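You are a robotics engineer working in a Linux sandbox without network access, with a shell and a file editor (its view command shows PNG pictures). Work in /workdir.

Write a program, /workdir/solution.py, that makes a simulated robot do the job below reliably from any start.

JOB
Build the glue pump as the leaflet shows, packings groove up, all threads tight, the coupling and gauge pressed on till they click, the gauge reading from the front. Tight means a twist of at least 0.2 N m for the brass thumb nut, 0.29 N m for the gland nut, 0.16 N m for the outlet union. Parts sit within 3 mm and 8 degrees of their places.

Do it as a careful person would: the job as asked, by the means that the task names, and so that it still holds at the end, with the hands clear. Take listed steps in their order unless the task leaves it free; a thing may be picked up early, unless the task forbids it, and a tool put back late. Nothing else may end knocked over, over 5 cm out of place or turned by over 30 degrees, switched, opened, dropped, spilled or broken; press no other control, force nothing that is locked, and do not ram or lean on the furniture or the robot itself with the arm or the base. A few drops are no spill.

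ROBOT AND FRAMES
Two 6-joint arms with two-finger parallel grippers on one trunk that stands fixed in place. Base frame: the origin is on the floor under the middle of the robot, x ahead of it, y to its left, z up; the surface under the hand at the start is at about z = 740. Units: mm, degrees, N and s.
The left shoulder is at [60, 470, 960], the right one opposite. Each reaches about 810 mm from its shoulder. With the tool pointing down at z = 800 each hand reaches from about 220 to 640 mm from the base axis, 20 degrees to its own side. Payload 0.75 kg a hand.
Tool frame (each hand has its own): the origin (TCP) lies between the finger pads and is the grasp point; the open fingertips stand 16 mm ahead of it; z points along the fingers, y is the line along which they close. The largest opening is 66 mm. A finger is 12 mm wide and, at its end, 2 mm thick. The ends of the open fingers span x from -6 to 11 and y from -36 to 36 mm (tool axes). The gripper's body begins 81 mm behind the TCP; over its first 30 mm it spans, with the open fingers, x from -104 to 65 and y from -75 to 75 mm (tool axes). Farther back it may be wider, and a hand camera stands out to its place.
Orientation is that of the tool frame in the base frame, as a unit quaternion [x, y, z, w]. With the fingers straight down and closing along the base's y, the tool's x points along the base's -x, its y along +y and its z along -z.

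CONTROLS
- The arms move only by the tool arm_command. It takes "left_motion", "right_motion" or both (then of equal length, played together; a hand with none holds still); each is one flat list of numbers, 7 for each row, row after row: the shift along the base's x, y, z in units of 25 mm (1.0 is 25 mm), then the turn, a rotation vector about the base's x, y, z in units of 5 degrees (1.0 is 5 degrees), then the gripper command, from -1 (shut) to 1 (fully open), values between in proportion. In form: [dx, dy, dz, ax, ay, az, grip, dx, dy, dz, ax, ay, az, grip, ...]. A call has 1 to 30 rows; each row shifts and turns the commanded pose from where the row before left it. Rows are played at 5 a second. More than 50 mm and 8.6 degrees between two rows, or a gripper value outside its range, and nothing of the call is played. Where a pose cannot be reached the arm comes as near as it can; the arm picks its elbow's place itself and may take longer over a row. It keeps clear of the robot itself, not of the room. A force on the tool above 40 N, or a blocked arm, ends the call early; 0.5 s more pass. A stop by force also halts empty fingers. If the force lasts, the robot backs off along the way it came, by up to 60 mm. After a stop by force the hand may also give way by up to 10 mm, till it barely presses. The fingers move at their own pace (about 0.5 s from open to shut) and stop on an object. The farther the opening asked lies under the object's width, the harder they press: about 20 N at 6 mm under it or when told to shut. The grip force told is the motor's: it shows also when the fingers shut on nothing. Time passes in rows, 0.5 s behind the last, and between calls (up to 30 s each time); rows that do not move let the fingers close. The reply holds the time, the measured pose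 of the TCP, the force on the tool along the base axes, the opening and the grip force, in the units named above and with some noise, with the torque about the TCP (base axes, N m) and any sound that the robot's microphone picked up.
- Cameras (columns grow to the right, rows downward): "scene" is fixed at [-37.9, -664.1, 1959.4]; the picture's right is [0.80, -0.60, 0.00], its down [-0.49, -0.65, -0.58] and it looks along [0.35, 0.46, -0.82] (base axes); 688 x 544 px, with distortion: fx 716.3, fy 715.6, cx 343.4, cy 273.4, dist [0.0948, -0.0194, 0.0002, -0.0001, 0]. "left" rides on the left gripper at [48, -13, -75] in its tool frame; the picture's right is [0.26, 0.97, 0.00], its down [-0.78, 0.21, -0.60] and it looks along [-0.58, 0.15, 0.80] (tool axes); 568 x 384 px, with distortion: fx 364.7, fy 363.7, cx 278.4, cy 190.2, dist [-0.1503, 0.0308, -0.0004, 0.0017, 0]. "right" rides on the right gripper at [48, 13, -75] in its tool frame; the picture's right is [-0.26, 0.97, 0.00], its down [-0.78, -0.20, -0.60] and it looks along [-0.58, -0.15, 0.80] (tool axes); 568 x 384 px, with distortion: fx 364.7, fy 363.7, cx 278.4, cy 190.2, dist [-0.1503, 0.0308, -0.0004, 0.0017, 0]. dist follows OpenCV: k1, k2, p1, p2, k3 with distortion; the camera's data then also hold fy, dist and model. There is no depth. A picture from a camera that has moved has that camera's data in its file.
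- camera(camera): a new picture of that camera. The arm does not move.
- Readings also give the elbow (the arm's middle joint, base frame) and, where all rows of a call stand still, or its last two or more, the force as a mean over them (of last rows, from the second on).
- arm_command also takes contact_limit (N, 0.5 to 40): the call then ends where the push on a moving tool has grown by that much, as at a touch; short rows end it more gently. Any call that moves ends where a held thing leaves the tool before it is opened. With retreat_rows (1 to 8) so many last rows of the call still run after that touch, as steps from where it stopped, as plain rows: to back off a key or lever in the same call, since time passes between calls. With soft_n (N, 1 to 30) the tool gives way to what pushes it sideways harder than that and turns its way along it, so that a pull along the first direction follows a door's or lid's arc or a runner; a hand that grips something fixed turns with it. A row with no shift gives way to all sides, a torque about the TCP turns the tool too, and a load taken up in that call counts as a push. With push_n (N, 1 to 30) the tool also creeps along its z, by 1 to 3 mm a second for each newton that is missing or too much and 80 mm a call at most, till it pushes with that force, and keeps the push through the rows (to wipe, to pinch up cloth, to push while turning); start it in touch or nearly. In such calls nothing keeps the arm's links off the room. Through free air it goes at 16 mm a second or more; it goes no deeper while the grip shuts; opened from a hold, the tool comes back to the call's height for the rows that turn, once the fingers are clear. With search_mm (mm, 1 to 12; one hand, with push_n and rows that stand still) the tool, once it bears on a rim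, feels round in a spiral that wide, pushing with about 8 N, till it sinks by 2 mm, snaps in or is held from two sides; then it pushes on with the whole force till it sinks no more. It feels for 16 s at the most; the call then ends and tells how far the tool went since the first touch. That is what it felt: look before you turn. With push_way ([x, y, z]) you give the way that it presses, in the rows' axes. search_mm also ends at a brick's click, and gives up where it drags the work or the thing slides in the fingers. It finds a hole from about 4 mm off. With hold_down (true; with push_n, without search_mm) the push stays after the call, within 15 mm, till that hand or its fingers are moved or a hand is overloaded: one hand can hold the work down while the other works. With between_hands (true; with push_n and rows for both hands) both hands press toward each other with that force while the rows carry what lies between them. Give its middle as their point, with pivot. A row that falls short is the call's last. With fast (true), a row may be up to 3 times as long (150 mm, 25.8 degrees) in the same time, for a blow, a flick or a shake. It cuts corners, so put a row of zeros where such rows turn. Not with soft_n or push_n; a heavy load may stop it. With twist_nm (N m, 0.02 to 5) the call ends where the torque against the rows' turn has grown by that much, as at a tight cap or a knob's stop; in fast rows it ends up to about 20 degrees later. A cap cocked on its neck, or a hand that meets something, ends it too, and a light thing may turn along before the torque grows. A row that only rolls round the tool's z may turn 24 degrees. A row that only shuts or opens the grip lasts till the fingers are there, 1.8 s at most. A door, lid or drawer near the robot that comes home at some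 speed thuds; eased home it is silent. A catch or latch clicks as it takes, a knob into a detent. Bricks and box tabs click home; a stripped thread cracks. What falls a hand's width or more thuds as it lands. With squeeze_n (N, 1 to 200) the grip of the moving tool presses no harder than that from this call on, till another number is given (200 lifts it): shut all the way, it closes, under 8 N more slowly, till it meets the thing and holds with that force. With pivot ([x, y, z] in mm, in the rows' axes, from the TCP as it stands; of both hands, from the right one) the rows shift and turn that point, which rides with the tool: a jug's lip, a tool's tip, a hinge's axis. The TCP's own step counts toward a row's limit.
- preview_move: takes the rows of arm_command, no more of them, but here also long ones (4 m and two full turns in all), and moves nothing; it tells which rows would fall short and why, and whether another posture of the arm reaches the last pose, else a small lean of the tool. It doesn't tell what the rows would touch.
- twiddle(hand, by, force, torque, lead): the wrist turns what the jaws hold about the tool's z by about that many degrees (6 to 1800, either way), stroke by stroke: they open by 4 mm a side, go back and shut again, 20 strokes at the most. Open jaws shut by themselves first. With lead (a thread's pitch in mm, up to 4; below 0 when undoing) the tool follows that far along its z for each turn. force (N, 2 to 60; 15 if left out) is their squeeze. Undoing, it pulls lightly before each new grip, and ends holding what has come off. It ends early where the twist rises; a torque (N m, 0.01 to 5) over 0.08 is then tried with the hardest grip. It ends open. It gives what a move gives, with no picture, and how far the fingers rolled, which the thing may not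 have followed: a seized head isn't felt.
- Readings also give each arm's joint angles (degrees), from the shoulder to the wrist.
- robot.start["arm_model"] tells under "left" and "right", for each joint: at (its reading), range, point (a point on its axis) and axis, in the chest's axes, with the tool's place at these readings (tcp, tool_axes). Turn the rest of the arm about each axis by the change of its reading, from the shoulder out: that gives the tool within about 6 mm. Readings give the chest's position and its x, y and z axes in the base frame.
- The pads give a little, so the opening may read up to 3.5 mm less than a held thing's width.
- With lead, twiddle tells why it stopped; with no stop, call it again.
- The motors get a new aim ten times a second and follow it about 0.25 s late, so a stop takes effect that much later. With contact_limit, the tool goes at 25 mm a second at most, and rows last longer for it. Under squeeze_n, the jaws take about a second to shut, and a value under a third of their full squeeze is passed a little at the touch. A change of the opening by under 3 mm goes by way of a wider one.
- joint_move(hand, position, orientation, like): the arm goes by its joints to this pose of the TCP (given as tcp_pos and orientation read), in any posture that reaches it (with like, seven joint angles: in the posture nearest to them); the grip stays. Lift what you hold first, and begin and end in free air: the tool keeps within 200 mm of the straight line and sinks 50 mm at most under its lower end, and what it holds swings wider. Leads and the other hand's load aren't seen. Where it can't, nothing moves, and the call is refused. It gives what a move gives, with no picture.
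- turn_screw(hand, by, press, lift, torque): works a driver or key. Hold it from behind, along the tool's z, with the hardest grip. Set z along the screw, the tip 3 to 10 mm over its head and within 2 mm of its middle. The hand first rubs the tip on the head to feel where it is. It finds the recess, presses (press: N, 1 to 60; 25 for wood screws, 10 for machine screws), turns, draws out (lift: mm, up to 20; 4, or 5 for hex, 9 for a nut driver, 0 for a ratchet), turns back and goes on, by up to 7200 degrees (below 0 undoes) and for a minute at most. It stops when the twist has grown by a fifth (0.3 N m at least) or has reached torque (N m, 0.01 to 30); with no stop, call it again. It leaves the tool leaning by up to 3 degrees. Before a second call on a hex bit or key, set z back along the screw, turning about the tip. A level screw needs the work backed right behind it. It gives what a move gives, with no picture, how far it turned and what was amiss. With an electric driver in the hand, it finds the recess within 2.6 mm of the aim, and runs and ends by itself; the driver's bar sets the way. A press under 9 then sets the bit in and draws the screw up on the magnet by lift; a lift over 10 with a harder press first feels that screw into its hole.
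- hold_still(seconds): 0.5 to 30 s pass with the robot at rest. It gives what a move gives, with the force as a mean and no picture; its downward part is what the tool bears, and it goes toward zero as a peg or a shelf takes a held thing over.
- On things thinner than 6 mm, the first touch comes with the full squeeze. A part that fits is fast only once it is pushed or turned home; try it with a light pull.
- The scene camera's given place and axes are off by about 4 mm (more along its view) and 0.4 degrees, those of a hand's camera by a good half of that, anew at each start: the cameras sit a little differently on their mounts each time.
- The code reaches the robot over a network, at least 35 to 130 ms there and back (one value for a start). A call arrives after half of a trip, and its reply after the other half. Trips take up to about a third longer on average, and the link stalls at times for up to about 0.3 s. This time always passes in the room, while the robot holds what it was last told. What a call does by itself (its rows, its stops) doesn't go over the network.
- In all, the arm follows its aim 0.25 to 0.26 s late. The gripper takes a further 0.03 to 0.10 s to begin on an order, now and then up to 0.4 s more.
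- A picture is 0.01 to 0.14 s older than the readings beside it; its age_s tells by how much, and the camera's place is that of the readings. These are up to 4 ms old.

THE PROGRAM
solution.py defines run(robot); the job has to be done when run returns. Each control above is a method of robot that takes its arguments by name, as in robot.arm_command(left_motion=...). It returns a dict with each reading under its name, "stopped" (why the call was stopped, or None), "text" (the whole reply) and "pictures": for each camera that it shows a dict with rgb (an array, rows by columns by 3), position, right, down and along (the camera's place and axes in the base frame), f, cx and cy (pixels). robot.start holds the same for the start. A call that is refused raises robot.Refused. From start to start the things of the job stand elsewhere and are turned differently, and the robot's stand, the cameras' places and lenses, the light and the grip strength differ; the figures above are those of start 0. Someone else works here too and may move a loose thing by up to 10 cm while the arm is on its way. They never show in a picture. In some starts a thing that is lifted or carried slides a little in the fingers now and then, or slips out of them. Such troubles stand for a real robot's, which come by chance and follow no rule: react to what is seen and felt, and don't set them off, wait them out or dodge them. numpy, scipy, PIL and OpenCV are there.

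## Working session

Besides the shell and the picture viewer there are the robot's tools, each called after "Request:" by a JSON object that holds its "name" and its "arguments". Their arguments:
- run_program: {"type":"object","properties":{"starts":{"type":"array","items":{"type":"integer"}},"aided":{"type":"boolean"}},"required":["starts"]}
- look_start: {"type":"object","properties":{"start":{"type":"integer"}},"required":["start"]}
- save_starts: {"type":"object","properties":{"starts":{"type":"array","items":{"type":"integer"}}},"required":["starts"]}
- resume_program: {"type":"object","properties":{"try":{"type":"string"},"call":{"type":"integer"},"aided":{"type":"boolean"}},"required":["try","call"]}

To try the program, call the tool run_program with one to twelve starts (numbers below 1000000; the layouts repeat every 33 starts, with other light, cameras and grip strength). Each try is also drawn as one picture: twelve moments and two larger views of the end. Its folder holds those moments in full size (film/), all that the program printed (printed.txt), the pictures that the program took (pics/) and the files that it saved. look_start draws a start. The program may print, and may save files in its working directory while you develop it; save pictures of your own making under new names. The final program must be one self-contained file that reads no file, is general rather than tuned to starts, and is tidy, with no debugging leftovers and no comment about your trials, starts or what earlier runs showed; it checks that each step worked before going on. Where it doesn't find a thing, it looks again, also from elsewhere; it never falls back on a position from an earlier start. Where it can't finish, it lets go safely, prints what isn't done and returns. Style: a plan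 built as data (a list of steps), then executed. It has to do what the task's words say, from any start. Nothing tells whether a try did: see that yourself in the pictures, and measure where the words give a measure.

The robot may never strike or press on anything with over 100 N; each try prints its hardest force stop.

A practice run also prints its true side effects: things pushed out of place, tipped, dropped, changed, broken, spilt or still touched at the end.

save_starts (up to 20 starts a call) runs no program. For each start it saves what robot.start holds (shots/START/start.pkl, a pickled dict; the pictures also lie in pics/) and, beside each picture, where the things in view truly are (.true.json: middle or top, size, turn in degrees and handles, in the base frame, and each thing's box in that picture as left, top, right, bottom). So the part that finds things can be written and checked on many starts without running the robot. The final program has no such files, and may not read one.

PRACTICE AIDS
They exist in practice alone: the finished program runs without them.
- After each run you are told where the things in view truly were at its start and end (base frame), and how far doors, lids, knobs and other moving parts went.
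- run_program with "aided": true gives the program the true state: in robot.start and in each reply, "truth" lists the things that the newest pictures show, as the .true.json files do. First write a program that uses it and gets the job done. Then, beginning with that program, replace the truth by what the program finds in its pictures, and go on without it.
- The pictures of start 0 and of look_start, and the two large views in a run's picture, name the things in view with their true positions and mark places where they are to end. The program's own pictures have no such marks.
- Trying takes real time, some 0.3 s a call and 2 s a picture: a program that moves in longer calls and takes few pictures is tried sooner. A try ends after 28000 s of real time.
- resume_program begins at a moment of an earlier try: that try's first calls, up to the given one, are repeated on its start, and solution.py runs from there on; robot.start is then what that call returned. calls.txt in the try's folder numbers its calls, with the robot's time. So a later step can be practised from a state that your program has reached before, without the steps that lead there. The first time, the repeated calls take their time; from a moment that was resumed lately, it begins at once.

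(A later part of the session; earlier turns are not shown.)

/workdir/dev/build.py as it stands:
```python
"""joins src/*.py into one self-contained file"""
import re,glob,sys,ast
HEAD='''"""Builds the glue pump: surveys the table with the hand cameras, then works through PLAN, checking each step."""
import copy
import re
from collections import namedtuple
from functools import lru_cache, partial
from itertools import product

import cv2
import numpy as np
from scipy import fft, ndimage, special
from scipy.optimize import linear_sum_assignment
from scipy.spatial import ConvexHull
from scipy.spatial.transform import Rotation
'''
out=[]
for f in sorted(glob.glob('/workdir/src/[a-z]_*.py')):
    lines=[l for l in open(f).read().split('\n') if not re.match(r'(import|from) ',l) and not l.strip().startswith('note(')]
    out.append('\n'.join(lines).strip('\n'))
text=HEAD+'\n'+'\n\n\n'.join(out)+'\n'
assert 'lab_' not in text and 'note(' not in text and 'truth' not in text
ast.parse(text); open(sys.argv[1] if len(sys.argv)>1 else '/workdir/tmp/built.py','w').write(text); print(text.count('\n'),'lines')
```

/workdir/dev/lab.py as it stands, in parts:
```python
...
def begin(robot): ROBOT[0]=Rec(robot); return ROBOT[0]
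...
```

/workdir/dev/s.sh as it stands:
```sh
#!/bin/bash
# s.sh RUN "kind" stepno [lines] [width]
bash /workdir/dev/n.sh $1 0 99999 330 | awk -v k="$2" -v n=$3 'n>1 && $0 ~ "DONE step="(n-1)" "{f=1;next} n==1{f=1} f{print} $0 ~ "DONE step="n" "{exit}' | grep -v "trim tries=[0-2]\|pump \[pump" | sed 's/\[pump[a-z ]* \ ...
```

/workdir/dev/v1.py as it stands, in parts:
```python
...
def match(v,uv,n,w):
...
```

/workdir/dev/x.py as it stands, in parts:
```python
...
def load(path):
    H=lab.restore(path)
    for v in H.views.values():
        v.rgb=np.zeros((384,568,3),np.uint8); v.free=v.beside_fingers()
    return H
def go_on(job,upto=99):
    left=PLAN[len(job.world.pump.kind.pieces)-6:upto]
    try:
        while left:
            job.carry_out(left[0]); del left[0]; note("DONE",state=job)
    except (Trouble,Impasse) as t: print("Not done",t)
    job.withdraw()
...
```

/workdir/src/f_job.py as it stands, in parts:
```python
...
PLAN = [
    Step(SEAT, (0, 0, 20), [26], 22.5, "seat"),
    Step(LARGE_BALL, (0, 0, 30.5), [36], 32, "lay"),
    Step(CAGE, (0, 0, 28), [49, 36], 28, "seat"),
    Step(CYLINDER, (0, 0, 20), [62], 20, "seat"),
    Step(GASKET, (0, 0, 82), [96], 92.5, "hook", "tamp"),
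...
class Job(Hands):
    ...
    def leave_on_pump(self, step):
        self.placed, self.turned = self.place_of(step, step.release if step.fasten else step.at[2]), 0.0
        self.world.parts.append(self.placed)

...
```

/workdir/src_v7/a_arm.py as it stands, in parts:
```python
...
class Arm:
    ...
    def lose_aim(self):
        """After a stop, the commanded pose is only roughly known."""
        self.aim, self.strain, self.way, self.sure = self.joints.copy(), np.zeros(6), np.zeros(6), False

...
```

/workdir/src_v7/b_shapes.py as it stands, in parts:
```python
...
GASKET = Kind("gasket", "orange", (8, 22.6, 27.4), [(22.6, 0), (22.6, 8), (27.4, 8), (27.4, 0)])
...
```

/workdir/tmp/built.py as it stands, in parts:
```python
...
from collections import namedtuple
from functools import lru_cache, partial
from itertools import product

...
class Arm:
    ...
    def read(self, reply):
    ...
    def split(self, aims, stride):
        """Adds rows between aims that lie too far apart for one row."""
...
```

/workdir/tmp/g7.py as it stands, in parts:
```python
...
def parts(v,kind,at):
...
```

```bash
cd /workdir; cp -r src src_v8; grep -h "inspect" runs/04[0-3]*/notes.txt | grep -i "ball" | cut -c1-220 | head -70
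```

```text
216 inspect [ball cage [499.9 -41.3 769.3] s0.56 v1.00] [pump foot [500.2 -42.0 739.3] s0.00 v0.00] d=[-0.3  0.7  2.0] tilt=2.44 yaw=0.00 all=0.53@-0 0.56@1 0.56@2 0.54@2 0.47@3 truth=cage(500,-43,45 t0 y-103) #8
141 inspect [large ball [500.2 -42.8 770.8] s0.65 v1.00] [pump foot [500.2 -42.5 739.7] s0.00 v0.00] d=[-0.0 -0.2  0.6] tilt=0.70 yaw=-0.01 all=0.65@0 0.68@3 0.66@5 0.58@8 0.55@12 0.54@14 truth=ball(500,-42,40 t12 y6) #1
195 inspect [ball cage [500.1 -42.1 767.6] s0.62 v1.00] [pump foot [500.6 -42.5 739.9] s0.00 v0.00] d=[-0.4  0.4 -0.4] tilt=3.17 yaw=0.02 all=0.62@-0 0.55@0 0.55@5 0.56@6 0.52@8 truth=cage(502,-42,45 t0 y-8) #19
543 inspect [small ball [493.5  54.4 767.9] s0.69 v1.00] [pump foot [499.5 -43.0 738.0] s0.00 v0.00] d=[ 0.2 -0.0 -0.1] tilt=0.84 yaw=0.06 all=0.69@-2 0.68@-0 0.46@4 0.43@6 0.36@12 0.41@13 truth=ball(495,55,37 t18 y143) 
128 inspect [large ball [433.3 100.7 772.0] s0.67 v1.00] [pump foot [432.8 100.6 739.9] s0.00 v0.00] d=[0.5 0.0 1.7] tilt=0.51 yaw=-0.08 all=0.67@2 0.67@2 0.44@6 0.45@7 0.31@12 0.30@14 truth=ball(435,95,40 t32 y-156) #10
173 inspect [ball cage [432.8 101.2 768.7] s0.58 v1.00] [pump foot [432.9 100.3 739.4] s0.00 v0.00] d=[-0.2  0.9  1.2] tilt=0.79 yaw=-0.01 all=0.57@0 0.58@1 0.33@5 0.30@8 0.28@11 truth=cage(435,96,45 t0 y176) #15
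1120 inspect [small ball [421.2 197.9 769.9] s0.65 v1.00] [pump foot [432.6 100.7 740.0] s0.00 v0.00] d=[-0.1  0.1 -0.1] tilt=0.40 yaw=-0.05 all=0.65@-0 0.46@2 0.38@4 0.26@9 0.22@13 0.23@14 truth=ball(425,193,37 t28 y70)
91 inspect [large ball [434.4  56.0 770.8] s0.66 v0.98] [pump foot [434.0  55.9 740.6] s0.00 v0.00] d=[ 0.4  0.0 -0.3] tilt=1.93 yaw=0.05 all=0.66@0 0.61@3 0.38@5 0.33@8 0.26@12 0.20@16 truth=ball(431,55,40 t15 y111) #9
129 inspect [ball cage [434.4  57.9 766.1] s0.44 v1.00] [pump foot [434.2  55.6 740.1] s0.00 v0.00] d=[ 0.2  2.3 -2.0] tilt=3.70 yaw=-0.05 all=0.44@-2 0.29@1 0.24@4 0.24@9 0.13@13 truth=cage(431,57,45 t0 y-10) #14
1158 inspect [small ball [471.4 -33.3 769.7] s0.60 v1.00] [pump foot [433.6  57.0 738.8] s0.00 v0.00] d=[ 0.2 -0.1  0.9] tilt=0.58 yaw=0.02 all=0.60@-0 0.49@0 0.46@4 0.36@7 0.28@11 0.29@13 truth=ball(468,-35,37 t22 y-165
189 inspect [small ball [563.9 -88.3 770.1] s0.73 v1.00] [pump foot [547.9   8.2 740.3] s0.00 v0.00] d=[ 0.2  0.0 -0.2] tilt=0.98 yaw=0.07 all=0.73@0 0.71@1 0.38@5 0.36@9 0.31@13 0.29@15 truth=ball(567,-85,37 t24 y8) #20
122 inspect [large ball [463.4 189.4 773.0] s0.60 v1.00] [pump foot [463.4 189.3 740.2] s0.00 v0.00] d=[-0.1  0.1  2.3] tilt=0.35 yaw=0.01 all=0.58@0 0.60@3 0.59@4 0.34@9 0.35@12 0.26@15 truth=ball(468,189,40 t12 y-95) #
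165 inspect [ball cage [463.7 188.8 768.7] s0.68 v1.00] [pump foot [464.0 189.3 740.4] s0.00 v0.00] d=[-0.2 -0.6  0.3] tilt=0.44 yaw=0.00 all=0.68@0 0.68@1 0.32@6 0.32@7 0.21@12 truth=cage(468,189,45 t0 y21) #16
1123 inspect [small ball [370.8 222.3 770.7] s0.72 v1.00] [pump foot [462.8 189.4 740.6] s0.00 v0.00] d=[-0.0 -0.1  0.1] tilt=0.24 yaw=0.01 all=0.72@1 0.58@3 0.35@6 0.31@9 0.19@12 0.19@15 truth=ball(376,222,37 t18 y131) 
116 inspect [large ball [408.7 134.5 771.6] s0.56 v1.00] [pump foot [408.5 134.3 740.1] s0.00 v0.00] d=[0.3 0.2 1.0] tilt=0.75 yaw=0.05 all=0.56@1 0.56@3 0.58@6 0.59@8 0.48@10 0.35@16 truth=ball(407,135,40 t14 y82) #13
154 inspect [ball cage [407.5 135.7 767.7] s0.64 v1.00] [pump foot [408.5 134.4 739.8] s0.00 v0.00] d=[-1.0  1.3 -0.1] tilt=0.17 yaw=-0.00 all=0.64@-0 0.31@3 0.30@4 0.27@8 0.23@11 truth=cage(405,136,45 t0 y-66) #18
1023 inspect [small ball [413.4  37.7 769.8] s0.69 v1.00] [pump foot [407.2 135.2 739.8] s0.00 v0.00] d=[0.0 0.1 0.1] tilt=0.07 yaw=-0.02 all=0.69@-0 0.68@2 0.54@5 0.36@9 0.34@10 0.29@14 truth=ball(412,38,37 t49 y32) #14
151 inspect [large ball [539.5   2.9 770.5] s0.56 v1.00] [pump foot [539.2   2.8 740.6] s0.00 v0.00] d=[ 0.2  0.1 -0.6] tilt=0.12 yaw=-0.00 all=0.56@0 0.54@2 0.44@7 0.45@9 0.46@11 0.28@14 truth=ball(538,0,40 t27 y-10) #1
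188 inspect [ball cage [538.0   1.6 768.9] s0.65 v1.00] [pump foot [538.6   1.6 739.2] s0.00 v0.00] d=[-0.6  0.0  1.7] tilt=2.36 yaw=0.02 all=0.56@-1 0.64@1 0.65@1 0.57@1 0.41@6 truth=cage(539,-1,45 t0 y-14) #22
1888 inspect [small ball [559.0 -91.0 769.5] s0.55 v1.00] [pump foot [540.0   4.8 740.0] s0.00 v0.00] d=[ 0.1  0.1 -0.4] tilt=0.35 yaw=0.03 all=0.55@-0 0.40@3 0.34@5 0.32@9 0.29@12 0.31@14 truth=ball(558,-94,37 t27 y-80)
91 inspect [large ball [379.9 102.7 769.9] s0.78 v1.00] [pump foot [379.8 102.6 739.4] s0.00 v0.00] d=[0.0 0.1 0.0] tilt=0.55 yaw=-0.00 all=0.78@-1 0.57@3 0.57@4 0.30@8 0.33@11 0.25@15 truth=ball(384,100,40 t10 y-45) #9
129 inspect [ball cage [379.6 104.1 767.0] s0.47 v1.00] [pump foot [379.9 102.7 739.3] s0.00 v0.00] d=[-0.3  1.4 -0.3] tilt=1.24 yaw=-0.03 all=0.47@-1 0.21@2 0.22@3 0.19@8 0.18@11 truth=cage(383,101,45 t0 y16) #14
999 inspect [small ball [387.2   7.1 768.6] s0.61 v1.00] [pump foot [379.6 104.6 738.8] s0.00 v0.00] d=[-0.1 -0.0 -0.2] tilt=0.36 yaw=0.05 all=0.61@-1 0.53@1 0.41@5 0.23@8 0.24@10 0.24@13 truth=ball(391,3,37 t25 y168) #1
104 inspect [large ball [438.0 130.1 770.5] s0.53 v1.00] [pump foot [437.8 130.0 739.9] s0.00 v0.00] d=[0.2 0.1 0.1] tilt=0.53 yaw=0.04 all=0.53@0 0.52@2 0.44@5 0.44@7 0.41@9 0.38@16 truth=ball(439,133,40 t18 y131) #9
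136 inspect [ball cage [438.9 129.5 766.0] s0.53 v0.95] [pump foot [438.6 130.6 739.9] s0.00 v0.00] d=[ 0.4 -1.1 -1.9] tilt=2.62 yaw=-0.02 all=0.53@-2 0.29@1 0.28@2 0.19@8 0.17@10 truth=cage(437,133,45 t0 y53) #14
1085 inspect [small ball [340.8 117.5 769.1] s0.58 v1.00] [pump foot [437.7 131.0 739.2] s0.00 v0.00] d=[-0.1 -0.1 -0.1] tilt=0.13 yaw=0.00 all=0.58@-1 0.56@1 0.26@6 0.29@7 0.21@10 0.19@14 truth=ball(342,120,37 t56 y160)
113 inspect [large ball [466.6 106.7 771.0] s0.65 v1.00] [pump foot [466.3 106.7 739.9] s0.00 v0.00] d=[0.3 0.0 0.5] tilt=0.49 yaw=0.00 all=0.65@0 0.60@3 0.46@5 0.25@9 0.22@12 0.21@14 truth=ball(462,106,40 t20 y60) #11
140 inspect [ball cage [465.9 106.4 767.6] s0.57 v1.00] [pump foot [466.2 107.0 739.7] s0.00 v0.00] d=[-0.4 -0.6 -0.1] tilt=1.15 yaw=-0.00 all=0.57@-0 0.32@-0 0.24@4 0.21@8 0.20@10 truth=cage(461,105,45 t0 y150) #16
1121 inspect [small ball [502.3  16.3 768.2] s0.66 v1.00] [pump foot [465.1 106.7 738.5] s0.00 v0.00] d=[ 0.0 -0.1 -0.3] tilt=0.77 yaw=-0.03 all=0.66@-2 0.64@1 0.55@4 0.51@8 0.52@10 0.52@12 truth=ball(498,17,37 t53 y-175
109 inspect [large ball [454.3  62.9 769.9] s0.63 v1.00] [pump foot [454.3  62.7 739.8] s0.00 v0.00] d=[ 0.0  0.2 -0.5] tilt=0.73 yaw=0.06 all=0.63@-1 0.61@1 0.47@6 0.44@8 0.37@12 0.33@15 truth=ball(452,62,40 t12 y-97) #
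144 inspect [ball cage [454.6  63.4 769.6] s0.67 v1.00] [pump foot [454.8  63.0 739.7] s0.00 v0.00] d=[-0.2  0.4  1.9] tilt=1.69 yaw=-0.01 all=0.66@1 0.67@2 0.67@2 0.25@7 0.29@9 truth=cage(453,61,45 t0 y-121) #14
1205 inspect [small ball [543.9 102.1 770.2] s0.69 v1.00] [pump foot [454.5  62.7 740.0] s0.00 v0.00] d=[ 0.0 -0.0  0.2] tilt=0.34 yaw=-0.03 all=0.69@0 0.68@1 0.42@6 0.35@9 0.45@13 0.44@14 truth=ball(542,101,37 t17 y54) 
94 inspect [large ball [467.3 159.6 771.9] s0.73 v1.00] [pump foot [467.2 159.3 740.1] s0.00 v0.00] d=[0.1 0.3 1.3] tilt=0.69 yaw=-0.08 all=0.72@0 0.73@1 0.44@5 0.39@10 0.42@12 0.39@14 truth=ball(466,163,40 t24 y134) #9
130 inspect [ball cage [468.2 159.6 768.9] s0.66 v1.00] [pump foot [467.8 159.0 739.8] s0.00 v0.00] d=[0.4 0.6 1.0] tilt=0.38 yaw=-0.00 all=0.61@1 0.66@1 0.23@5 0.25@7 0.21@11 truth=cage(467,163,45 t0 y147) #14
983 inspect [small ball [494.7 252.8 770.1] s0.70 v1.00] [pump foot [467.3 159.1 739.6] s0.00 v0.00] d=[-0.0 -0.1  0.5] tilt=0.61 yaw=-0.08 all=0.70@0 0.62@1 0.43@4 0.27@8 0.25@11 0.21@15 truth=ball(493,257,37 t56 y-163)
```

```bash
cd /workdir; cat dev/mock.py; cat dev/stub.py; cat dev/x.py; cat dev/lab.py
```

```text
"""offline dry run of the planner: no contacts, no vision"""
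import sys,pickle,json,glob,time,os,builtins; sys.path[:0]=['/workdir/dev','/workdir/src']
import lab; from f_job import *
import f_job,c_sight,e_hands,a_arm
KIND={n:lab.KINDS[k] for n,k in lab.NAMES.items()}
def things(s):
    T={}
    for f in glob.glob(f'/workdir/shots/{s}/pics/*.true.json'):
        d=json.load(open(f))
        for t in (d if isinstance(d,list) else d['things']): T[t['name'],round(t['centre'][0]/4),round(t['centre'][1]/4)]=t
    return list(T.values())
class Mock:
    class Refused(Exception): pass
    def __init__(s,n):
        s.start=pickle.load(open(f'/workdir/shots/{n}/start.pkl','rb')); s.start.setdefault('text',''); s.k={h:Arm(s,h,[]) for h in('left','right')}
        s.q={h:a.joints.copy() for h,a in s.k.items()}; s.c={h:a.forward(a.joints)[:2] for h,a in s.k.items()}; s.a=dict(s.q); s.op={h:66. for h in s.k}; s.t=0; s.n=0; s.job=None; s.worst={}
    def reply(s,text=''):
        r=dict(stopped=None,text=text,clock=round(s.t))
        for h,a in s.k.items():
            p,R,_=a.forward(s.q[h]); r.update({h+'_tcp_pos':p,h+'_orientation':Rotation.from_matrix(R).as_quat(),h+'_joint angles':np.insert(s.q[h],2,0).tolist(),h+'_opening':s.op[h],h+'_contact_force':np.zeros(3),h+'_wrist_torque':np.zeros(3),h+'_finger_force':0})
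        return r
    def move(s,h):
        a=s.k[h]; s.a[h]=a.inverse(*s.c[h],s.a[h]); sh=a.shares(s.q[h]); c=s.a[h]-sh[0]*a.SAG; s.q[h]=np.clip(s.q[h],c-sh[1]*a.FRICTION,c+sh[1]*a.FRICTION)
        s.bad('limit',-np.minimum(s.a[h]-a.limits[:,0],a.limits[:,1]-s.a[h]).min()); s.bad('body',into_body(a,s.q[h]).min(0).max()-3)
        if s.job and s.job.world.parts:
            p,R,_=a.forward(s.q[h]); P=p+hand_points(s.op[h],a.side)@R.T; W=s.job.world; x,y,r,top=pillars_of(s.job.bodies()).T[:,:,None]
            far=(np.hypot(x-p[0],y-p[1])>35)[:,0]
            s.bad('hit',-np.maximum(np.hypot(P[:,0]-x,P[:,1]-y)-r,P[:,2]-top)[far].min()+2)
            s.bad('wall',P[:,1].max()-W.wall+5); s.bad('leaflet',-(W.distances(W.from_leaflet,P)+np.minimum((P[:,2]-TABLE)/5,40))[P[:,2]<1010].min(initial=99)); s.bad('table',TABLE-P[:,2].min())
    def bad(s,k,v):
        if v>0: s.worst[k]=max(s.worst.get(k,0),round(v))
    def arm_command(s,left_motion=None,right_motion=None,fast=False,**kw):
        h='left' if left_motion else 'right'; rows=np.reshape(left_motion or right_motion,(-1,7)); s.n+=1; m=3 if fast else 1
        assert len(rows)<=30
        if (norm(rows[:,:3],axis=1)*25>50*m).any() or (norm(rows[:,3:6],axis=1)*5>8.6*m).any(): print('LONG',np.round(norm(rows[:,:3],axis=1)*25),np.round(norm(rows[:,3:6],axis=1)*5,1),[f.name for f in __import__('traceback').extract_stack()][-7:],np.round(s.q[h]),np.round(s.job.active.aim)); raise s.Refused('row too long')
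        for r in rows:
            p,R=s.c[h]; s.c[h]=(p+r[:3]*25,turn(r[3:6]*5)@R); s.op[h]=(r[6]+1)*33 or s.width; s.move(h); s.t+=.2
        s.t+=.6; r=s.reply()
        if 'twist_nm' in kw and s.job.turned>360*s.step.thread[0]-100: r['stopped']='the torque grew'
        return r
    def joint_move(s,hand,position,orientation,like):
        s.c[hand]=np.array(position),Rotation.from_quat(orientation).as_matrix(); s.move(hand); s.t+=1; return s.reply()
    def hold_still(s,seconds): return s.reply()
    def camera(s,camera):
        a=s.k[camera]; p,R,_=a.forward(s.q[camera]); C=R@a.mount[1]; s.pics+=1
        return dict(pictures={camera:dict(s.start['pictures'][camera],position=p+R@a.mount[0],right=C[:,0],down=C[:,1],along=C[:,2])})
    pics=0; width=20; tamped=False
def fit(self,guess,others=(),*a,near=None,**kw):
    b=Body(guess.kind,guess.base,guess.axes); kw.update(dict(zip(['reach','doubt'],a))); b.evidence=50; b.support=.1 if guess.kind in SUNKEN and kw.get('doubt',[0])[0]==.7 else .7 if guess.kind is GASKET and guess.tilt()>15 and not ROB[0].tamped else .6-(1e-3*min(abs(wrap(guess.heading()-p.heading())) for p in ([q for q in ROB[0].job.world.parts if q.kind is CASTING] or [ROB[0].job.in_world(ROB[0].job.load.held,self.at,self.hand)])) if guess.kind is CASTING else 0); b.shown=self.edges(b,others,8,near)[3] if kw.get('doubt',[0])[0]!=.7 or guess.base[2]<TABLE+ROB[0].step.at[2]+1 else 0; return b
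ROB=[None]; PUSH=Arm.push
View.fit=fit; View.has_colour=lambda *a:True; f_job.ATTEMPTS=2; View.plate_near=lambda s,p:p; World.find_heading=staticmethod(lambda *a:None)
View.needle=lambda self,g:np.arange(360)==int(NEEDLE+heading(g.axes[:,0]))%360
Arm.twist=lambda s:1.; Grip.holds=lambda s,o:True; Arm.is_empty=lambda s:False
def survey(job):
    M=job.robot; W=job.world; T=things(M.layout); rng=np.random.default_rng(M.layout)
    for a in job.arms: a.regain_aim(); a.go(a.swing(*job.listed_pose(a,*PARK))); job.look(a)
    for t in T:
        k=KIND.get(t['name'])
        if k:
            ax=spin(t['yaw']); b=np.r_[t['centre'][:2],TABLE]-(ax@[0,13,0] if k is FOOT else 0)
            if sum(p.kind is k for p in W.parts)<LOOSE.get(k,1) and all(norm(p.base-b)>10 for p in W.parts): W.parts.append(Body(k,b,ax))
    for k,c in LOOSE.items():
        while sum(p.kind is k for p in W.parts)<c:
            b=np.r_[rng.uniform(230,540),rng.uniform(-400,550),TABLE]
            if all(norm(p.base-b)>p.kind.radius+k.radius+35 for p in W.parts): W.parts.append(Body(k,b,spin(rng.uniform(0,360))))
    W.pump=next(p for p in W.parts if p.kind is FOOT)
    W.marked=W.bare; W.surveyed=W.pump.base.copy(),W.pump.axes
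    W.wall=max(max(p.base[1] for p in W.parts)+70,600); F=W.pump.base; leaf=(W.GRID[...,0]>max(F[0]+170,575))&(abs(W.GRID[...,1]-F[1])<150)
    for p in W.parts: leaf&=norm(W.GRID-p.base,axis=2)>70
    W.from_leaflet=(ndimage.distance_transform_edt(~leaf)-ndimage.distance_transform_edt(leaf))*5; W.from_clutter=W.from_leaflet*0+99
Job.survey=survey
def dry(n,verbose):
    M=ROB[0]=Mock(n); M.layout=n; job=M.job=Job(M); out=[]; st={'turned':0}
    def note(tag,view=None,*b,**kw):
        if tag=='plan': out.append(f"{kw['arm'][0]}{kw['lean']}:{kw['cost']:.0f}{'R' if kw['relay'] is not None else ''}")
        if tag=='strokes': out.append(f"S{kw['arm'][0]}{kw['lean']}/{kw['first']-kw['last']}:{kw['cost']:.0f}"); st['turned']=0
        if tag=='tamp': M.tamped=True
        if tag=='stroke': st['turned']=kw['turned']
        if tag in('draw','dragged','tamp'): out.append(tag+' '+' '.join(f'{k}={lab.fmt(v)}' for k,v in kw.items()))
        if tag=='TROUBLE': out.append('!'+str(kw['why']))
        if tag in('aim','pick') and b[0].shown<(.15 if tag=='aim' else .6): out.append(f'{tag}{b[0].shown:.2f}')
    builtins.note=note; Arm.push=lambda s,*a:s.heard.append('snap') if job.placed else PUSH(s,*a)
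    job.survey(); t0=time.time(); line=[]; M.worst={}; M.step=PLAN[0]; M.width=13; line.append(' '.join(out)+str(M.worst))
    for step in PLAN:
        M.worst={}; M.step=step; out.clear(); M.tamped=False; M.width=GRIPS[step.kind].width
        try: job.carry_out(step)
        except Impasse as t: out.append('FAIL '+str(t)); job.load=job.placed=None; job.world.pump.kind=pump_of([*job.world.pump.kind.pieces,(step.kind,step.at)])
        line.append(step.kind.name.split()[-1][:4]+' '+' '.join(out)+(str(M.worst).replace("'",'').replace(' ','') if M.worst else ''))
    print(n,f't={M.t:.0f} calls={M.n} pics={M.pics} cpu={time.time()-t0:.0f} |',' | '.join(line),flush=True)
if __name__=='__main__':
    builtins.print_=print; f_job.print=lambda *a:None
    for n in sys.argv[1:]: dry(int(n),1)
import sys; sys.path[:0]=['/workdir/dev','/workdir/src']
import lab
def run(robot): lab.run_all(robot)
import lab; from f_job import *
import f_job
def load(path):
    H=lab.restore(path)
    for v in H.views.values():
        v.rgb=np.zeros((384,568,3),np.uint8); v.free=v.beside_fingers()
    return H
def go_on(job,upto=99):
    left=PLAN[len(job.world.pump.kind.pieces)-6:upto]
    try:
        while left:
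            job.carry_out(left[0]); del left[0]; note("DONE",state=job)
    except (Trouble,Impasse) as t: print("Not done",t)
    job.withdraw()
def after_slip(robot,run,k,arm,at,upto,near=None):
    lab.begin(robot); job=load(f'/workdir/runs/{run}/cp_{k}.pkl'); step=PLAN[k]
    for a in job.arms: a.read(robot.start); a.lose_aim(); a.grip=a.opening
    job.active=job.arms[arm]; job.active.grip=0
    job.world.parts.remove(min((p for p in job.world.parts if p.kind is step.kind),key=lambda p:norm(p.base[:2]-(near or at[:2]))))
    job.lost_at=job.active.pose()[0]; job.back_off(); go_on(job,upto)
"""development harness: notes, overlays, checkpoints"""
import sys,pickle,time,builtins,os; sys.path[:0]=['/workdir/dev','/workdir/src']
import numpy as np,cv2
np.set_printoptions(suppress=True,precision=1,linewidth=200,floatmode='fixed')
LOG=[]; N=[0]
class Rec:
    def __init__(s,robot): s._r=robot; s.start=robot.start; s.Refused=robot.Refused; s.n=0; s.last=None; s.log=[]
    def __getattr__(s,n):
        if n.startswith('__'): raise AttributeError(n)
        f=getattr(s._r,n)
        def g(**kw):
            r=f(**kw); s.n+=1; s.last=r
            if 'truth' in r: s.truth=r['truth']
            t=r['text']; extra=[l for l in t.split('\n') if not any(l.startswith(k) for k in('clock','left_','right_','chest'))]
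            with open('replies.txt','a') as o: o.write(f"{s.n} {n} {({k:v for k,v in kw.items() if 'motion' not in k})} t={r.get('clock')} {' | '.join(extra) if n!='camera' else ''}\n")
            return r
        return g
ROBOT=[None]
def fmt(v): return f'{v:.2f}' if isinstance(v,(float,np.floating)) else str(v)
def lab_truth(robot,goal):
    return ' '.join(f"{t['name'].split()[-1]}({t['centre'][0]:.0f},{t['centre'][1]:.0f},{t['centre'][2]-740:.0f} t{t['tilt']} y{t['yaw']:.0f})" for t in getattr(robot,'truth',[]) if NAMES.get(t['name'])==goal.kind.name and np.linalg.norm(np.array(t['centre'][:2])-goal.base[:2])<25)
NAMES={'pump foot':'pump foot','ceramic valve seat':'valve seat','large steel ball':'large ball','brass ball cage':'ball cage','pump cylinder':'cylinder','orange gasket':'gasket','pump piston':'piston','top casting':'top casting','support ring':'support ring','blue packing':'blue packing','white packing':'white packing','small steel ball':'small ball','brass thumb nut':'thumb nut','gland nut':'gland nut','red rod coupling':'coupling','outlet union':'outlet union','pressure gauge':'gauge'}
builtins.lab_truth=lab_truth
def lab_where(job,at):
    a=job.active; return dict(d=a.rates(job.load.held.base)[0]-at,F=np.array(a.reply[a.name+'_contact_force']),op=a.opening)
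builtins.lab_where=lab_where
builtins.lab_fits=lambda fits,step:' '.join(f"{f.support:.2f}@{f.base[2]-740-step.at[2]:.0f}" for f in fits)
def note(tag,view=None,*bodies,**kw):
    if 'state' in kw:
        job=kw['state']; k=len(job.world.pump.kind.pieces)-6
        with open(f'cp_{k}.pkl','wb') as f: P(f).dump((ROBOT[0].n,job))
        kw=dict(step=k,clock=job.active.reply['clock'] if job.active else 0)
    s=f"{ROBOT[0].n if ROBOT[0] else ''} {tag} "+' '.join(f'[{b.kind.name} {b.base} s{b.support:.2f} v{b.shown:.2f}]' for b in bodies)+' '+' '.join(f'{k}={fmt(v)}' for k,v in kw.items())
    if view is not None:
        N[0]+=1; s+=f' #{N[0]}'; sc=1.5; W=np.array([567,383]); im=cv2.resize(np.ascontiguousarray(view.rgb[::-1,::-1,::-1]),None,fx=sc,fy=sc,interpolation=cv2.INTER_CUBIC)
        for b in bodies:
            for p in view.edges(b,[o for o in bodies if o is not b],5)[1]: cv2.circle(im,tuple(((W-p+.5)*sc*16-8).astype(int).tolist()),12,(255,0,255),-1,cv2.LINE_AA,4)
        os.makedirs('ov',exist_ok=True); cv2.putText(im,f'{N[0]} {tag}',(5,20),0,.7,(0,255,255),2); cv2.imwrite(f'ov/{N[0]:03d}.jpg',im)
        r=view.arm.robot; view.arm.robot=None
        pickle.dump((tag,view,[(b.kind.name,b.base,b.axes) for b in bodies]),open(f'ov/{N[0]:03d}.pkl','wb')); view.arm.robot=r
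    with open('notes.txt','a') as o: o.write(s+'\n')
builtins.note=note
import b_shapes
KINDS={k.name:k for k in vars(b_shapes).values() if isinstance(k,b_shapes.Kind)}
class P(pickle.Pickler):
    def persistent_id(s,o):
        if isinstance(o,Rec): return 'robot'
        if isinstance(o,b_shapes.Kind) and KINDS.get(o.name) is o: return o.name
        if isinstance(o,np.ndarray) and o.shape[:2]==(384,568): return 'none'
class U(pickle.Unpickler):
    def persistent_load(s,i): return ROBOT[0] if i=='robot' else None if i=='none' else KINDS[i]
def save(name,state):
    with open(f'cp_{name}.pkl','wb') as f: P(f).dump((ROBOT[0].n,state))
    note('checkpoint '+str(name))
def restore(path):
    n,state=U(open(path,'rb')).load()
    if ROBOT[0]: ROBOT[0].n=n
    return state
def begin(robot): ROBOT[0]=Rec(robot); return ROBOT[0]
import a_arm
_follow=a_arm.Arm.go
def follow(self,path,*a,**kw):
    q0=self.joints.copy(); a0=self.aim.copy(); r=_follow(self,path,*a,**kw)
    with open('follow.txt','a') as o: o.write(f"{ROBOT[0].n if ROBOT[0] else 0} {self.name[0]} n{len(path)} "+' '.join(k+'='+','.join(f'{x:.2f}' for x in v) for k,v in dict(want=path[-1]-q0,daim=self.aim-a0,got=self.joints-q0,lead=self.aim-self.joints,sag=self.sag,fr=self.friction,q=self.joints).items())+'\n')
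    return r
a_arm.Arm.go=follow
def run_all(robot,plan=None):
    import f_job,traceback
    job=f_job.Job(begin(robot)); left=list(plan or f_job.PLAN); job.survey()
    while left:
        try: job.carry_out(left[0]); del left[0]; note("DONE",state=job)
        except Exception as e:
            print('IMPASSE',left[0].kind.name,repr(e)); note('IMPASSE',why=e)
            if not isinstance(e,(f_job.Trouble,f_job.Impasse)): traceback.print_exc(file=sys.stdout)
            left=left[max(1,len(left)-3):]; job.withdraw(); job.placed=job.lost_at=None
    job.withdraw(); print('end')
```

```bash
cd /workdir; python3 - <<'E'
import re
s=open('dev/build.py').read()
s=s.replace("from functools import lru_cache, partial\nfrom itertools import product","from functools import lru_cache\nfrom itertools import islice, product")
open('dev/build.py','w').write(s)
E
grep -h "^import\|^from" src/*.py | sort | uniq -c; python3 dev/build.py; python3 -m pyflakes tmp/built.py 2>&1 | head; python3 -m flake8 --version 2>&1 | head -1
cat > dev/lint.py <<'E'
import ast,sys,builtins,collections,symtable
p=sys.argv[1]; src=open(p).read(); t=ast.parse(src)
top=symtable.symtable(src,p,'exec'); defined={s.get_name() for s in top.get_symbols() if s.is_assigned() or s.is_imported() or s.is_namespace()}
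used=collections.Counter(n.id for n in ast.walk(t) if isinstance(n,ast.Name) and isinstance(n.ctx,ast.Load))
attrs=collections.Counter(n.attr for n in ast.walk(t) if isinstance(n,ast.Attribute) and isinstance(n.ctx,ast.Load))
strs={n.value for n in ast.walk(t) if isinstance(n,ast.Constant) and isinstance(n.value,str)}
def walk(tb):
    for s in tb.get_symbols():
        if s.is_global() and s.is_referenced() and s.get_name() not in defined and not hasattr(builtins,s.get_name()): print('undefined',s.get_name(),tb.get_name())
    for c in tb.get_children(): walk(c)
walk(top)
print('unused globals',[d for d in defined if not used[d]])
for f in ast.walk(t):
    if isinstance(f,ast.FunctionDef):
        if not used[f.name] and not attrs[f.name] and f.name not in strs and not f.name.startswith('__'): print('unused def',f.name)
        ld={n.id for n in ast.walk(f) if isinstance(n,ast.Name) and isinstance(n.ctx,ast.Load)}
        st={n.id for n in ast.walk(f) if isinstance(n,ast.Name) and isinstance(n.ctx,ast.Store)}|{a.arg for a in f.args.args}
        u=st-ld-{'_','self'}
        if u: print('unused local',f.name,u)
st={n.attr for n in ast.walk(t) if isinstance(n,ast.Attribute) and isinstance(n.ctx,ast.Store)}
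print('unused attrs',[a for a in st if not attrs[a]])
print('long',[(i+1,len(l)) for i,l in enumerate(src.split('\n')) if len(l)>140])
E
python3 dev/lint.py tmp/built.py
```

```text
      1 from a_arm import *
      1 from b_shapes import *
      1 from c_sight import *
      1 from collections import namedtuple
      1 from d_world import *
      1 from e_hands import *
      1 from functools import lru_cache
      1 from itertools import islice, product
      1 from scipy import fft, special
      1 from scipy import ndimage
      1 from scipy.optimize import linear_sum_assignment
      1 from scipy.spatial import ConvexHull
      1 from scipy.spatial.transform import Rotation
      1 import copy
      1 import cv2
      1 import numpy as np
      1 import re
2173 lines
python3.13: No module named pyflakes
python3.13: No module named flake8
unused globals ['run', '_']
unused def run
unused attrs ['miss']
long [(598, 141), (1400, 143), (1560, 141), (2032, 151)]
```

```bash
cd /workdir/tmp/m; (OMP_NUM_THREADS=1 timeout 450 python3 /workdir/dev/mock.py 3 > ../m3.txt 2>&1 &) ; OMP_NUM_THREADS=1 timeout 450 python3 /workdir/dev/mock.py 8 > ../m8.txt 2>&1; sleep 5; cat ../m3.txt ../m8.txt
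```

```text
8 t=1502 calls=679 pics=177 cpu=216 | {} | seat l8:17{hit:1} | ball l0:2 l0:3 | cage l-12:13 | cyli l0:0 | gask l0:0 tamp arm=left lean=-1.22 out=[-1.0  0.0  0.0] top=[-21.1   0.0   7.6] stroke=[-3.0  0.0 -8.6] went=[-3.0  0.0 -8.6] F=[0.0 0.0 0.0] | pist l0:1 | cast l8:3 | nut l15:9 Sl0/180:18 !it is not to be seen in its place l15:33 Sl8/170:27 !it is not to be seen in its place FAIL 2 attempts at the thumb nut failed | nut l50:209R l8:4 Sl8/170:31 !it is not to be seen in its place l15:10 Sl8/140:51 !it is not to be seen in its place FAIL 2 attempts at the thumb nut failed | nut l0:1 Sl0/180:18 !it is not to be seen in its place l8:4 Sl8/160:27 !it is not to be seen in its place FAIL 2 attempts at the thumb nut failed | ring l0:0 !it is not to be seen in its place l8:3 !it is not to be seen in its place FAIL 2 attempts at the support ring failed | pack l0:0 !it is not to be seen in its place l8:2 !it is not to be seen in its place FAIL 2 attempts at the blue packing failed | pack l0:0 !it is not to be seen in its place l8:2 !it is not to be seen in its place FAIL 2 attempts at the white packing failed | pack l0:0 !it is not to be seen in its place l8:2 !it is not to be seen in its place FAIL 2 attempts at the blue packing failed | nut l0:1 Sl0/180:19 !it is not to be seen in its place l8:3 Sl8/160:25 !it is not to be seen in its place FAIL 2 attempts at the gland nut failed | coup l0:1 Sl0/170:4 !it is not to be seen in its place l8:2 Sl0/150:16 !it is not to be seen in its place FAIL 2 attempts at the coupling failed | ball l0:2 | unio r0:2R l22:27 Sl-12/70:52 !it is not to be seen in its place l36:75R l0:1 Sl22/60:67 !it is not to be seen in its place FAIL 2 attempts at the outlet union failed{hit:0} | gaug l-12:8R l8:82 Sl8/10:142{hit:22,table:55}
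```

```bash
cd /workdir; cat tmp/m3.txt | cut -c1-600; python3 - <<'E'
import re,glob,collections
D=collections.defaultdict(list)
for f in glob.glob('runs/043*/notes.txt'):
    for l in open(f):
        m=re.match(r'\d+ inspect \[([a-z ]+) \[.*?\] s([\d.]+) v([\d.]+)\]',l)
        if m: D[m[1]].append((float(m[3]),float(m[2])))
for k,v in D.items(): print(k,len(v),sorted(v)[:8])
E
```

```text
valve seat 13 [(0.0, 0.0), (0.12, 0.46), (0.71, 0.7), (0.82, 0.74), (0.82, 0.79), (0.82, 0.81), (0.82, 0.81), (0.83, 0.76)]
large ball 11 [(0.98, 0.66), (1.0, 0.53), (1.0, 0.56), (1.0, 0.56), (1.0, 0.6), (1.0, 0.63), (1.0, 0.65), (1.0, 0.65)]
ball cage 11 [(0.95, 0.53), (1.0, 0.44), (1.0, 0.47), (1.0, 0.57), (1.0, 0.58), (1.0, 0.62), (1.0, 0.64), (1.0, 0.65)]
cylinder 11 [(1.0, 0.54), (1.0, 0.54), (1.0, 0.59), (1.0, 0.63), (1.0, 0.63), (1.0, 0.67), (1.0, 0.68), (1.0, 0.69)]
gasket 34 [(0.46, 0.44), (0.52, 0.57), (0.53, 0.62), (0.59, 0.62), (0.59, 0.77), (0.6, 0.77), (0.61, 0.83), (0.61, 0.85)]
piston 11 [(0.61, 0.67), (0.62, 0.5), (0.65, 0.68), (0.69, 0.79), (0.73, 0.67), (0.83, 0.86), (0.85, 0.86), (0.9, 0.9)]
small ball 12 [(1.0, 0.55), (1.0, 0.58), (1.0, 0.6), (1.0, 0.61), (1.0, 0.65), (1.0, 0.66), (1.0, 0.69), (1.0, 0.69)]
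outlet union 41 [(1.0, 0.46), (1.0, 0.56), (1.0, 0.57), (1.0, 0.58), (1.0, 0.58), (1.0, 0.58), (1.0, 0.59), (1.0, 0.59)]
gauge 25 [(0.6, 0.78), (0.74, 0.79), (0.81, 0.7), (0.85, 0.69), (0.97, 0.77), (1.0, 0.66), (1.0, 0.66), (1.0, 0.67)]
top casting 10 [(0.89, 0.66), (0.9, 0.58), (0.91, 0.49), (0.91, 0.66), (0.92, 0.57), (0.94, 0.45), (0.94, 0.54), (0.94, 0.62)]
thumb nut 94 [(0.92, 0.73), (0.92, 0.73), (0.92, 0.75), (0.92, 0.75), (0.92, 0.76), (0.92, 0.76), (0.92, 0.76), (0.92, 0.77)]
support ring 10 [(0.72, 0.31), (0.73, 0.3), (0.73, 0.39), (0.74, 0.26), (0.74, 0.32), (0.74, 0.34), (0.76, 0.45), (0.77, 0.44)]
blue packing 20 [(0.75, 0.24), (0.75, 0.41), (0.75, 0.62), (0.76, 0.23), (0.76, 0.25), (0.76, 0.56), (0.76, 0.61), (0.78, 0.21)]
white packing 11 [(0.75, 0.31), (0.75, 0.36), (0.75, 0.49), (0.75, 0.52), (0.76, 0.29), (0.76, 0.4), (0.77, 0.42), (0.79, 0.67)]
gland nut 30 [(0.93, 0.78), (0.93, 0.81), (0.93, 0.82), (0.94, 0.61), (0.94, 0.67), (0.94, 0.68), (0.94, 0.69), (0.94, 0.69)]
coupling 20 [(1.0, 0.49), (1.0, 0.53), (1.0, 0.55), (1.0, 0.55), (1.0, 0.57), (1.0, 0.57), (1.0, 0.62), (1.0, 0.64)]
```

```bash
cd /workdir; sed -i 's/guess.base\[2\]<TABLE+ROB\[0\].step.at\[2\]+1 else 0;/guess.base[2]<TABLE+ROB[0].step.at[2]+1 else .6;/' dev/mock.py; pkill -f dev/mock.py; cd tmp/m; (OMP_NUM_THREADS=1 timeout 500 python3 /workdir/dev/mock.py 3 > ../m3.txt 2>&1 &); cd /workdir; bash dev/s.sh 043_start36 x 5 60 230; ls runs/043_start36
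```

```text
164 plan kind=gasket arm=left lean=0 cost=5.15 relay=None
166 pick s0.71 v1.00 moved=[ 0.3 -0.6 0.0] yaw=0.00 tilt=0.00 truth=gasket(277,156,4 t0 y37) #20
169 descend tries=2 owed=-0.97 miss=[-0.9 1.2 -1.1]
170 grip opening=3.70 force=8.10 miss=[-0.9 1.2 -1.1]
173 held s0.66 v0.46 moved=[-0.7 0.4 -0.6] tilt=[-1.0 -0.3 -0.1] #21
176 descend tries=2 owed=0.91 miss=[ 1.3 -1.4 0.5]
176 hover d=[ 3.2 -3.7 0.9] F=[-2.4 2.0 2.7] op=3.70
177 hook out=[ 0.6 -0.8 -0.0] d=[-0.2 1.5 4.4] F=[ 21.0 -23.9 -1.1] op=3.70
178 hook out=[ 0.6 -0.8 -0.0] d=[-0.7 1.0 0.0] F=[ 16.3 -18.9 -0.7] op=3.70
180 wiggled d=[ 0.7 0.4 -5.8] F=[ 3.6 -4.5 9.1] op=4.40
187 inspect s0.70 v0.92 Ps0.00 d=[-0.5 1.5 9.8] tilt=20.91 yaw=71.36 =gasket(430,58,95 t21 y-64) #24
192 trim tries=3 miss=[ 1.1 -0.3]
195 descend tries=3 owed=1.32 miss=[-0.2 0.8 -2.3]
196 tamp arm=left lean=-10.91 out=[ 0.5 -0.9 0.0] top=[ 9.2 -16.6 12.2] stroke=[ 4.1 -7.5 0.0] went=[ 4.3 -6.8 0.2] F=[-11.3, 14.7, 0.9]
201 inspect s0.62 v0.59 Ps0.00 d=[-1.0 0.3 -6.5] tilt=4.19 yaw=0.12 = #26
203 inspect s0.57 v0.52 Ps0.00 d=[-0.7 0.4 -4.5] tilt=4.30 yaw=0.22 = #28
205 refind Ps0.71 moved=[0.1 0.3 0.7] yaw=0.02 #29
207 inspect s0.50 v0.68 Ps0.00 d=[ 0.4 -1.5 2.5] tilt=16.95 yaw=73.02 = #31
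210 inspect s0.62 v0.53 Ps0.00 d=[-0.2 1.3 -8.1] tilt=3.67 yaw=-0.01 = #33
210 DONE step=5 clock=406.20
calls.txt
cp_1.pkl
cp_10.pkl
cp_11.pkl
cp_12.pkl
cp_13.pkl
cp_14.pkl
cp_15.pkl
cp_16.pkl
cp_17.pkl
cp_18.pkl
cp_19.pkl
cp_2.pkl
cp_3.pkl
cp_4.pkl
cp_5.pkl
cp_6.pkl
cp_7.pkl
cp_8.pkl
cp_9.pkl
film
film.png
follow.txt
notes.txt
ov
pics
printed.txt
replies.txt
solution.py
```

```bash
cd /workdir; for d in runs/*; do n=$(grep -c "DONE" $d/notes.txt 2>/dev/null); if [ "${n:-0}" -ge 3 ]; then s=${d##*start}; echo -n "${d##*/}(L$((s%33))):$n  "; fi; done; echo; sed -n 190,205p runs/043_start36/calls.txt | cut -c1-200
```

```text
029_start1(L1):19  029_start12(L12):15  029_start13(L13):5  029_start20(L20):19  029_start3(L3):15  029_start6(L6):16  029_start8(L8):18  033_start0(L0):8  033_start12(L12):7  033_start13(L13):9  033_start19(L19):9  033_start24(L24):7  033_start27(L27):10  033_start28(L28):7  033_start3(L3):7  033_start8(L8):7  036_start1(L1):19  036_start11(L11):18  036_start16(L16):12  036_start26(L26):19  036_start31(L31):19  036_start35(L2):19  036_start4(L4):19  036_start51(L18):3  036_start57(L24):19  036_start6(L6):8  036_start60(L27):18  036_start9(L9):19  038_start15(L15):19  038_start17(L17):19  038_start20(L20):19  038_start21(L21):19  038_start22(L22):19  038_start23(L23):17  038_start25(L25):19  038_start29(L29):4  038_start30(L30):19  038_start32(L32):19  038_start49(L16):19  038_start7(L7):19  039_start39(L6):19  039_start44(L11):19  039_start56(L23):19  039_start58(L25):6  039_start61(L28):19  039_start62(L29):19  039_start64(L31):19  039_start66(L0):19  039_start68(L2):19  039_start82(L16):5  039_start84(L18):19  039_start90(L24):19  043_start115(L16):9  043_start117(L18):19  043_start36(L3):19  043_start38(L5):3  043_start41(L8):19  043_start45(L12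):19  043_start47(L14):19  043_start52(L19):19  043_start54(L21):19  043_start59(L26):19  043_start63(L30):19  043_start91(L25):19  
190 371.9 s arm_command
191 373.5 s arm_command
192 375.1 s arm_command
193 376.6 s arm_command
194 377.8 s arm_command
195 379.0 s arm_command
196 381.0 s arm_command
197 381.7 s arm_command
198 383.3 s arm_command
199 384.4 s arm_command
200 386.2 s arm_command
201 386.2 s camera
202 388.8 s arm_command
203 388.8 s camera
204 393.3 s arm_command
205 393.4 s camera
```

```bash
cd /workdir; cat > solution.py <<'E'
import sys; sys.path[:0]=['/workdir/dev','/workdir/src']
import lab, x
from f_job import *
def run(robot):
    lab.begin(robot); job=x.load('/workdir/runs/043_start36/cp_4.pkl'); step=PLAN[4]
    for a in job.arms: a.read(robot.start); a.lose_aim(); a.grip=a.opening
    job.active=job.arms[0]
    job.world.parts.remove(next(p for p in job.world.parts if p.kind is GASKET))
    job.leave_on_pump(step)
    x.go_on(job,6)
E
```

```text
(no output)
```

Request:
{"name": "resume_program", "arguments": {"try": "043_start36", "call": 199, "aided": true}}

```text
start 36: the program ran to its end; ended at 683 s after 144 calls; force stops 0; side effects: none; picture: runs/044_start36/film.png
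truly, at the start (base frame, mm): pump foot middle [444.0, 59.0, 800.0], turned -73.0 degrees; ceramic valve seat middle [278.0, 416.0, 748.0], turned -147.0 degrees; large steel ball middle [392.0, 298.0, 749.0], turned 85.0 degrees; brass ball cage middle [385.0, 542.0, 757.0], turned 109.0 degrees; pump cylinder middle [253.0, 64.0, 778.0], turned 81.0 degrees; orange gasket middle [277.0, 156.0, 744.0], turned 37.0 degrees; pump piston middle [341.0, 446.0, 790.0], turned 174.0 degrees; top casting middle [500.0, 300.0, 761.0], turned -50.0 degrees; support ring middle [308.0, -29.0, 744.0], turned 67.0 degrees; blue packing middle [325.0, -185.0, 744.0], turned 15.0 degrees; white packing middle [377.0, -260.0, 744.0], turned -89.0 degrees; blue packing middle [332.0, -241.0, 744.0], turned -101.0 degrees; small steel ball middle [463.0, 422.0, 747.0], turned -94.0 degrees; brass thumb nut middle [538.0, -106.0, 747.0], turned 95.0 degrees; brass thumb nut middle [409.0, -370.0, 747.0], turned 103.0 degrees; brass thumb nut middle [288.0, -384.0, 747.0], turned 165.0 degrees
truly, at the end (base frame, mm): pump foot middle [444.0, 59.0, 800.0], turned -73.0 degrees; pump cylinder middle [431.0, 54.0, 798.0], turned 100.0 degrees; orange gasket middle [432.0, 54.0, 826.0], turned 149.0 degrees; pump piston middle [431.0, 54.0, 852.0], turned 163.0 degrees; top casting middle [500.0, 300.0, 761.0], turned -50.0 degrees; support ring middle [308.0, -29.0, 744.0], turned 67.0 degrees; blue packing middle [325.0, -185.0, 744.0], turned 15.0 degrees; white packing middle [377.0, -260.0, 744.0], turned -89.0 degrees; blue packing middle [332.0, -241.0, 744.0], turned -101.0 degrees; small steel ball middle [463.0, 422.0, 747.0], turned -94.0 degrees; brass thumb nut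 middle [538.0, -106.0, 747.0], turned 95.0 degrees; brass thumb nut middle [409.0, -370.0, 747.0], turned 103.0 degrees; brass thumb nut middle [288.0, -384.0, 747.0], turned 165.0 degrees; gland nut middle [455.0, -125.0, 751.0], turned 75.0 degrees; red rod coupling middle [274.0, -183.0, 753.0], turned -148.0 degrees; outlet union middle [530.0, -185.0, 762.0], turned -18.0 degrees
gasket: it is not to be seen in its place
```

```bash
cd /workdir; cat tmp/m3.txt | cut -c1-900; cat > solution.py <<'E'
import sys; sys.path[:0]=['/workdir/dev','/workdir/src']
import lab, f_job
def run(robot): f_job.run(lab.begin(robot))
E
python3 -c "print(1012%33)"; df -h /workdir | tail -1
```

```text
3 t=1710 calls=943 pics=84 cpu=113 | {} | seat l8:23{hit:2} | ball l8:5 l8:5 | cage l-12:13 | cyli l8:8 | gask l0:5 tamp arm=left lean=6.93 out=[-1.0  0.0  0.0] top=[-21.1   0.0   7.6] stroke=[-3.0  0.0 -8.6] went=[-3.1 -0.1 -8.6] F=[0.0 0.0 0.0] | pist l15:12 | cast l15:11 | nut r29:16R l15:13 Sl15/110:56{hit:2} | nut r0:24R l0:0 Sl0/180:18 | nut r15:21 Sr22/90:56 | ring l15:9 | pack r0:0R l15:9 | pack r0:0R l15:9 | pack r0:0R l15:9 | nut r8:1R l15:9 Sl15/120:40 | coup r0:0R l15:9 Sl8/60:22 | ball r22:24 r22:24 | unio l0:1R r22:22 Sr29/45:114 | gaug r8:1R l0:3 Sl0/60:10{hit:13,table:20}
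22
/dev/vda        252G   14G   68G  17% /
```

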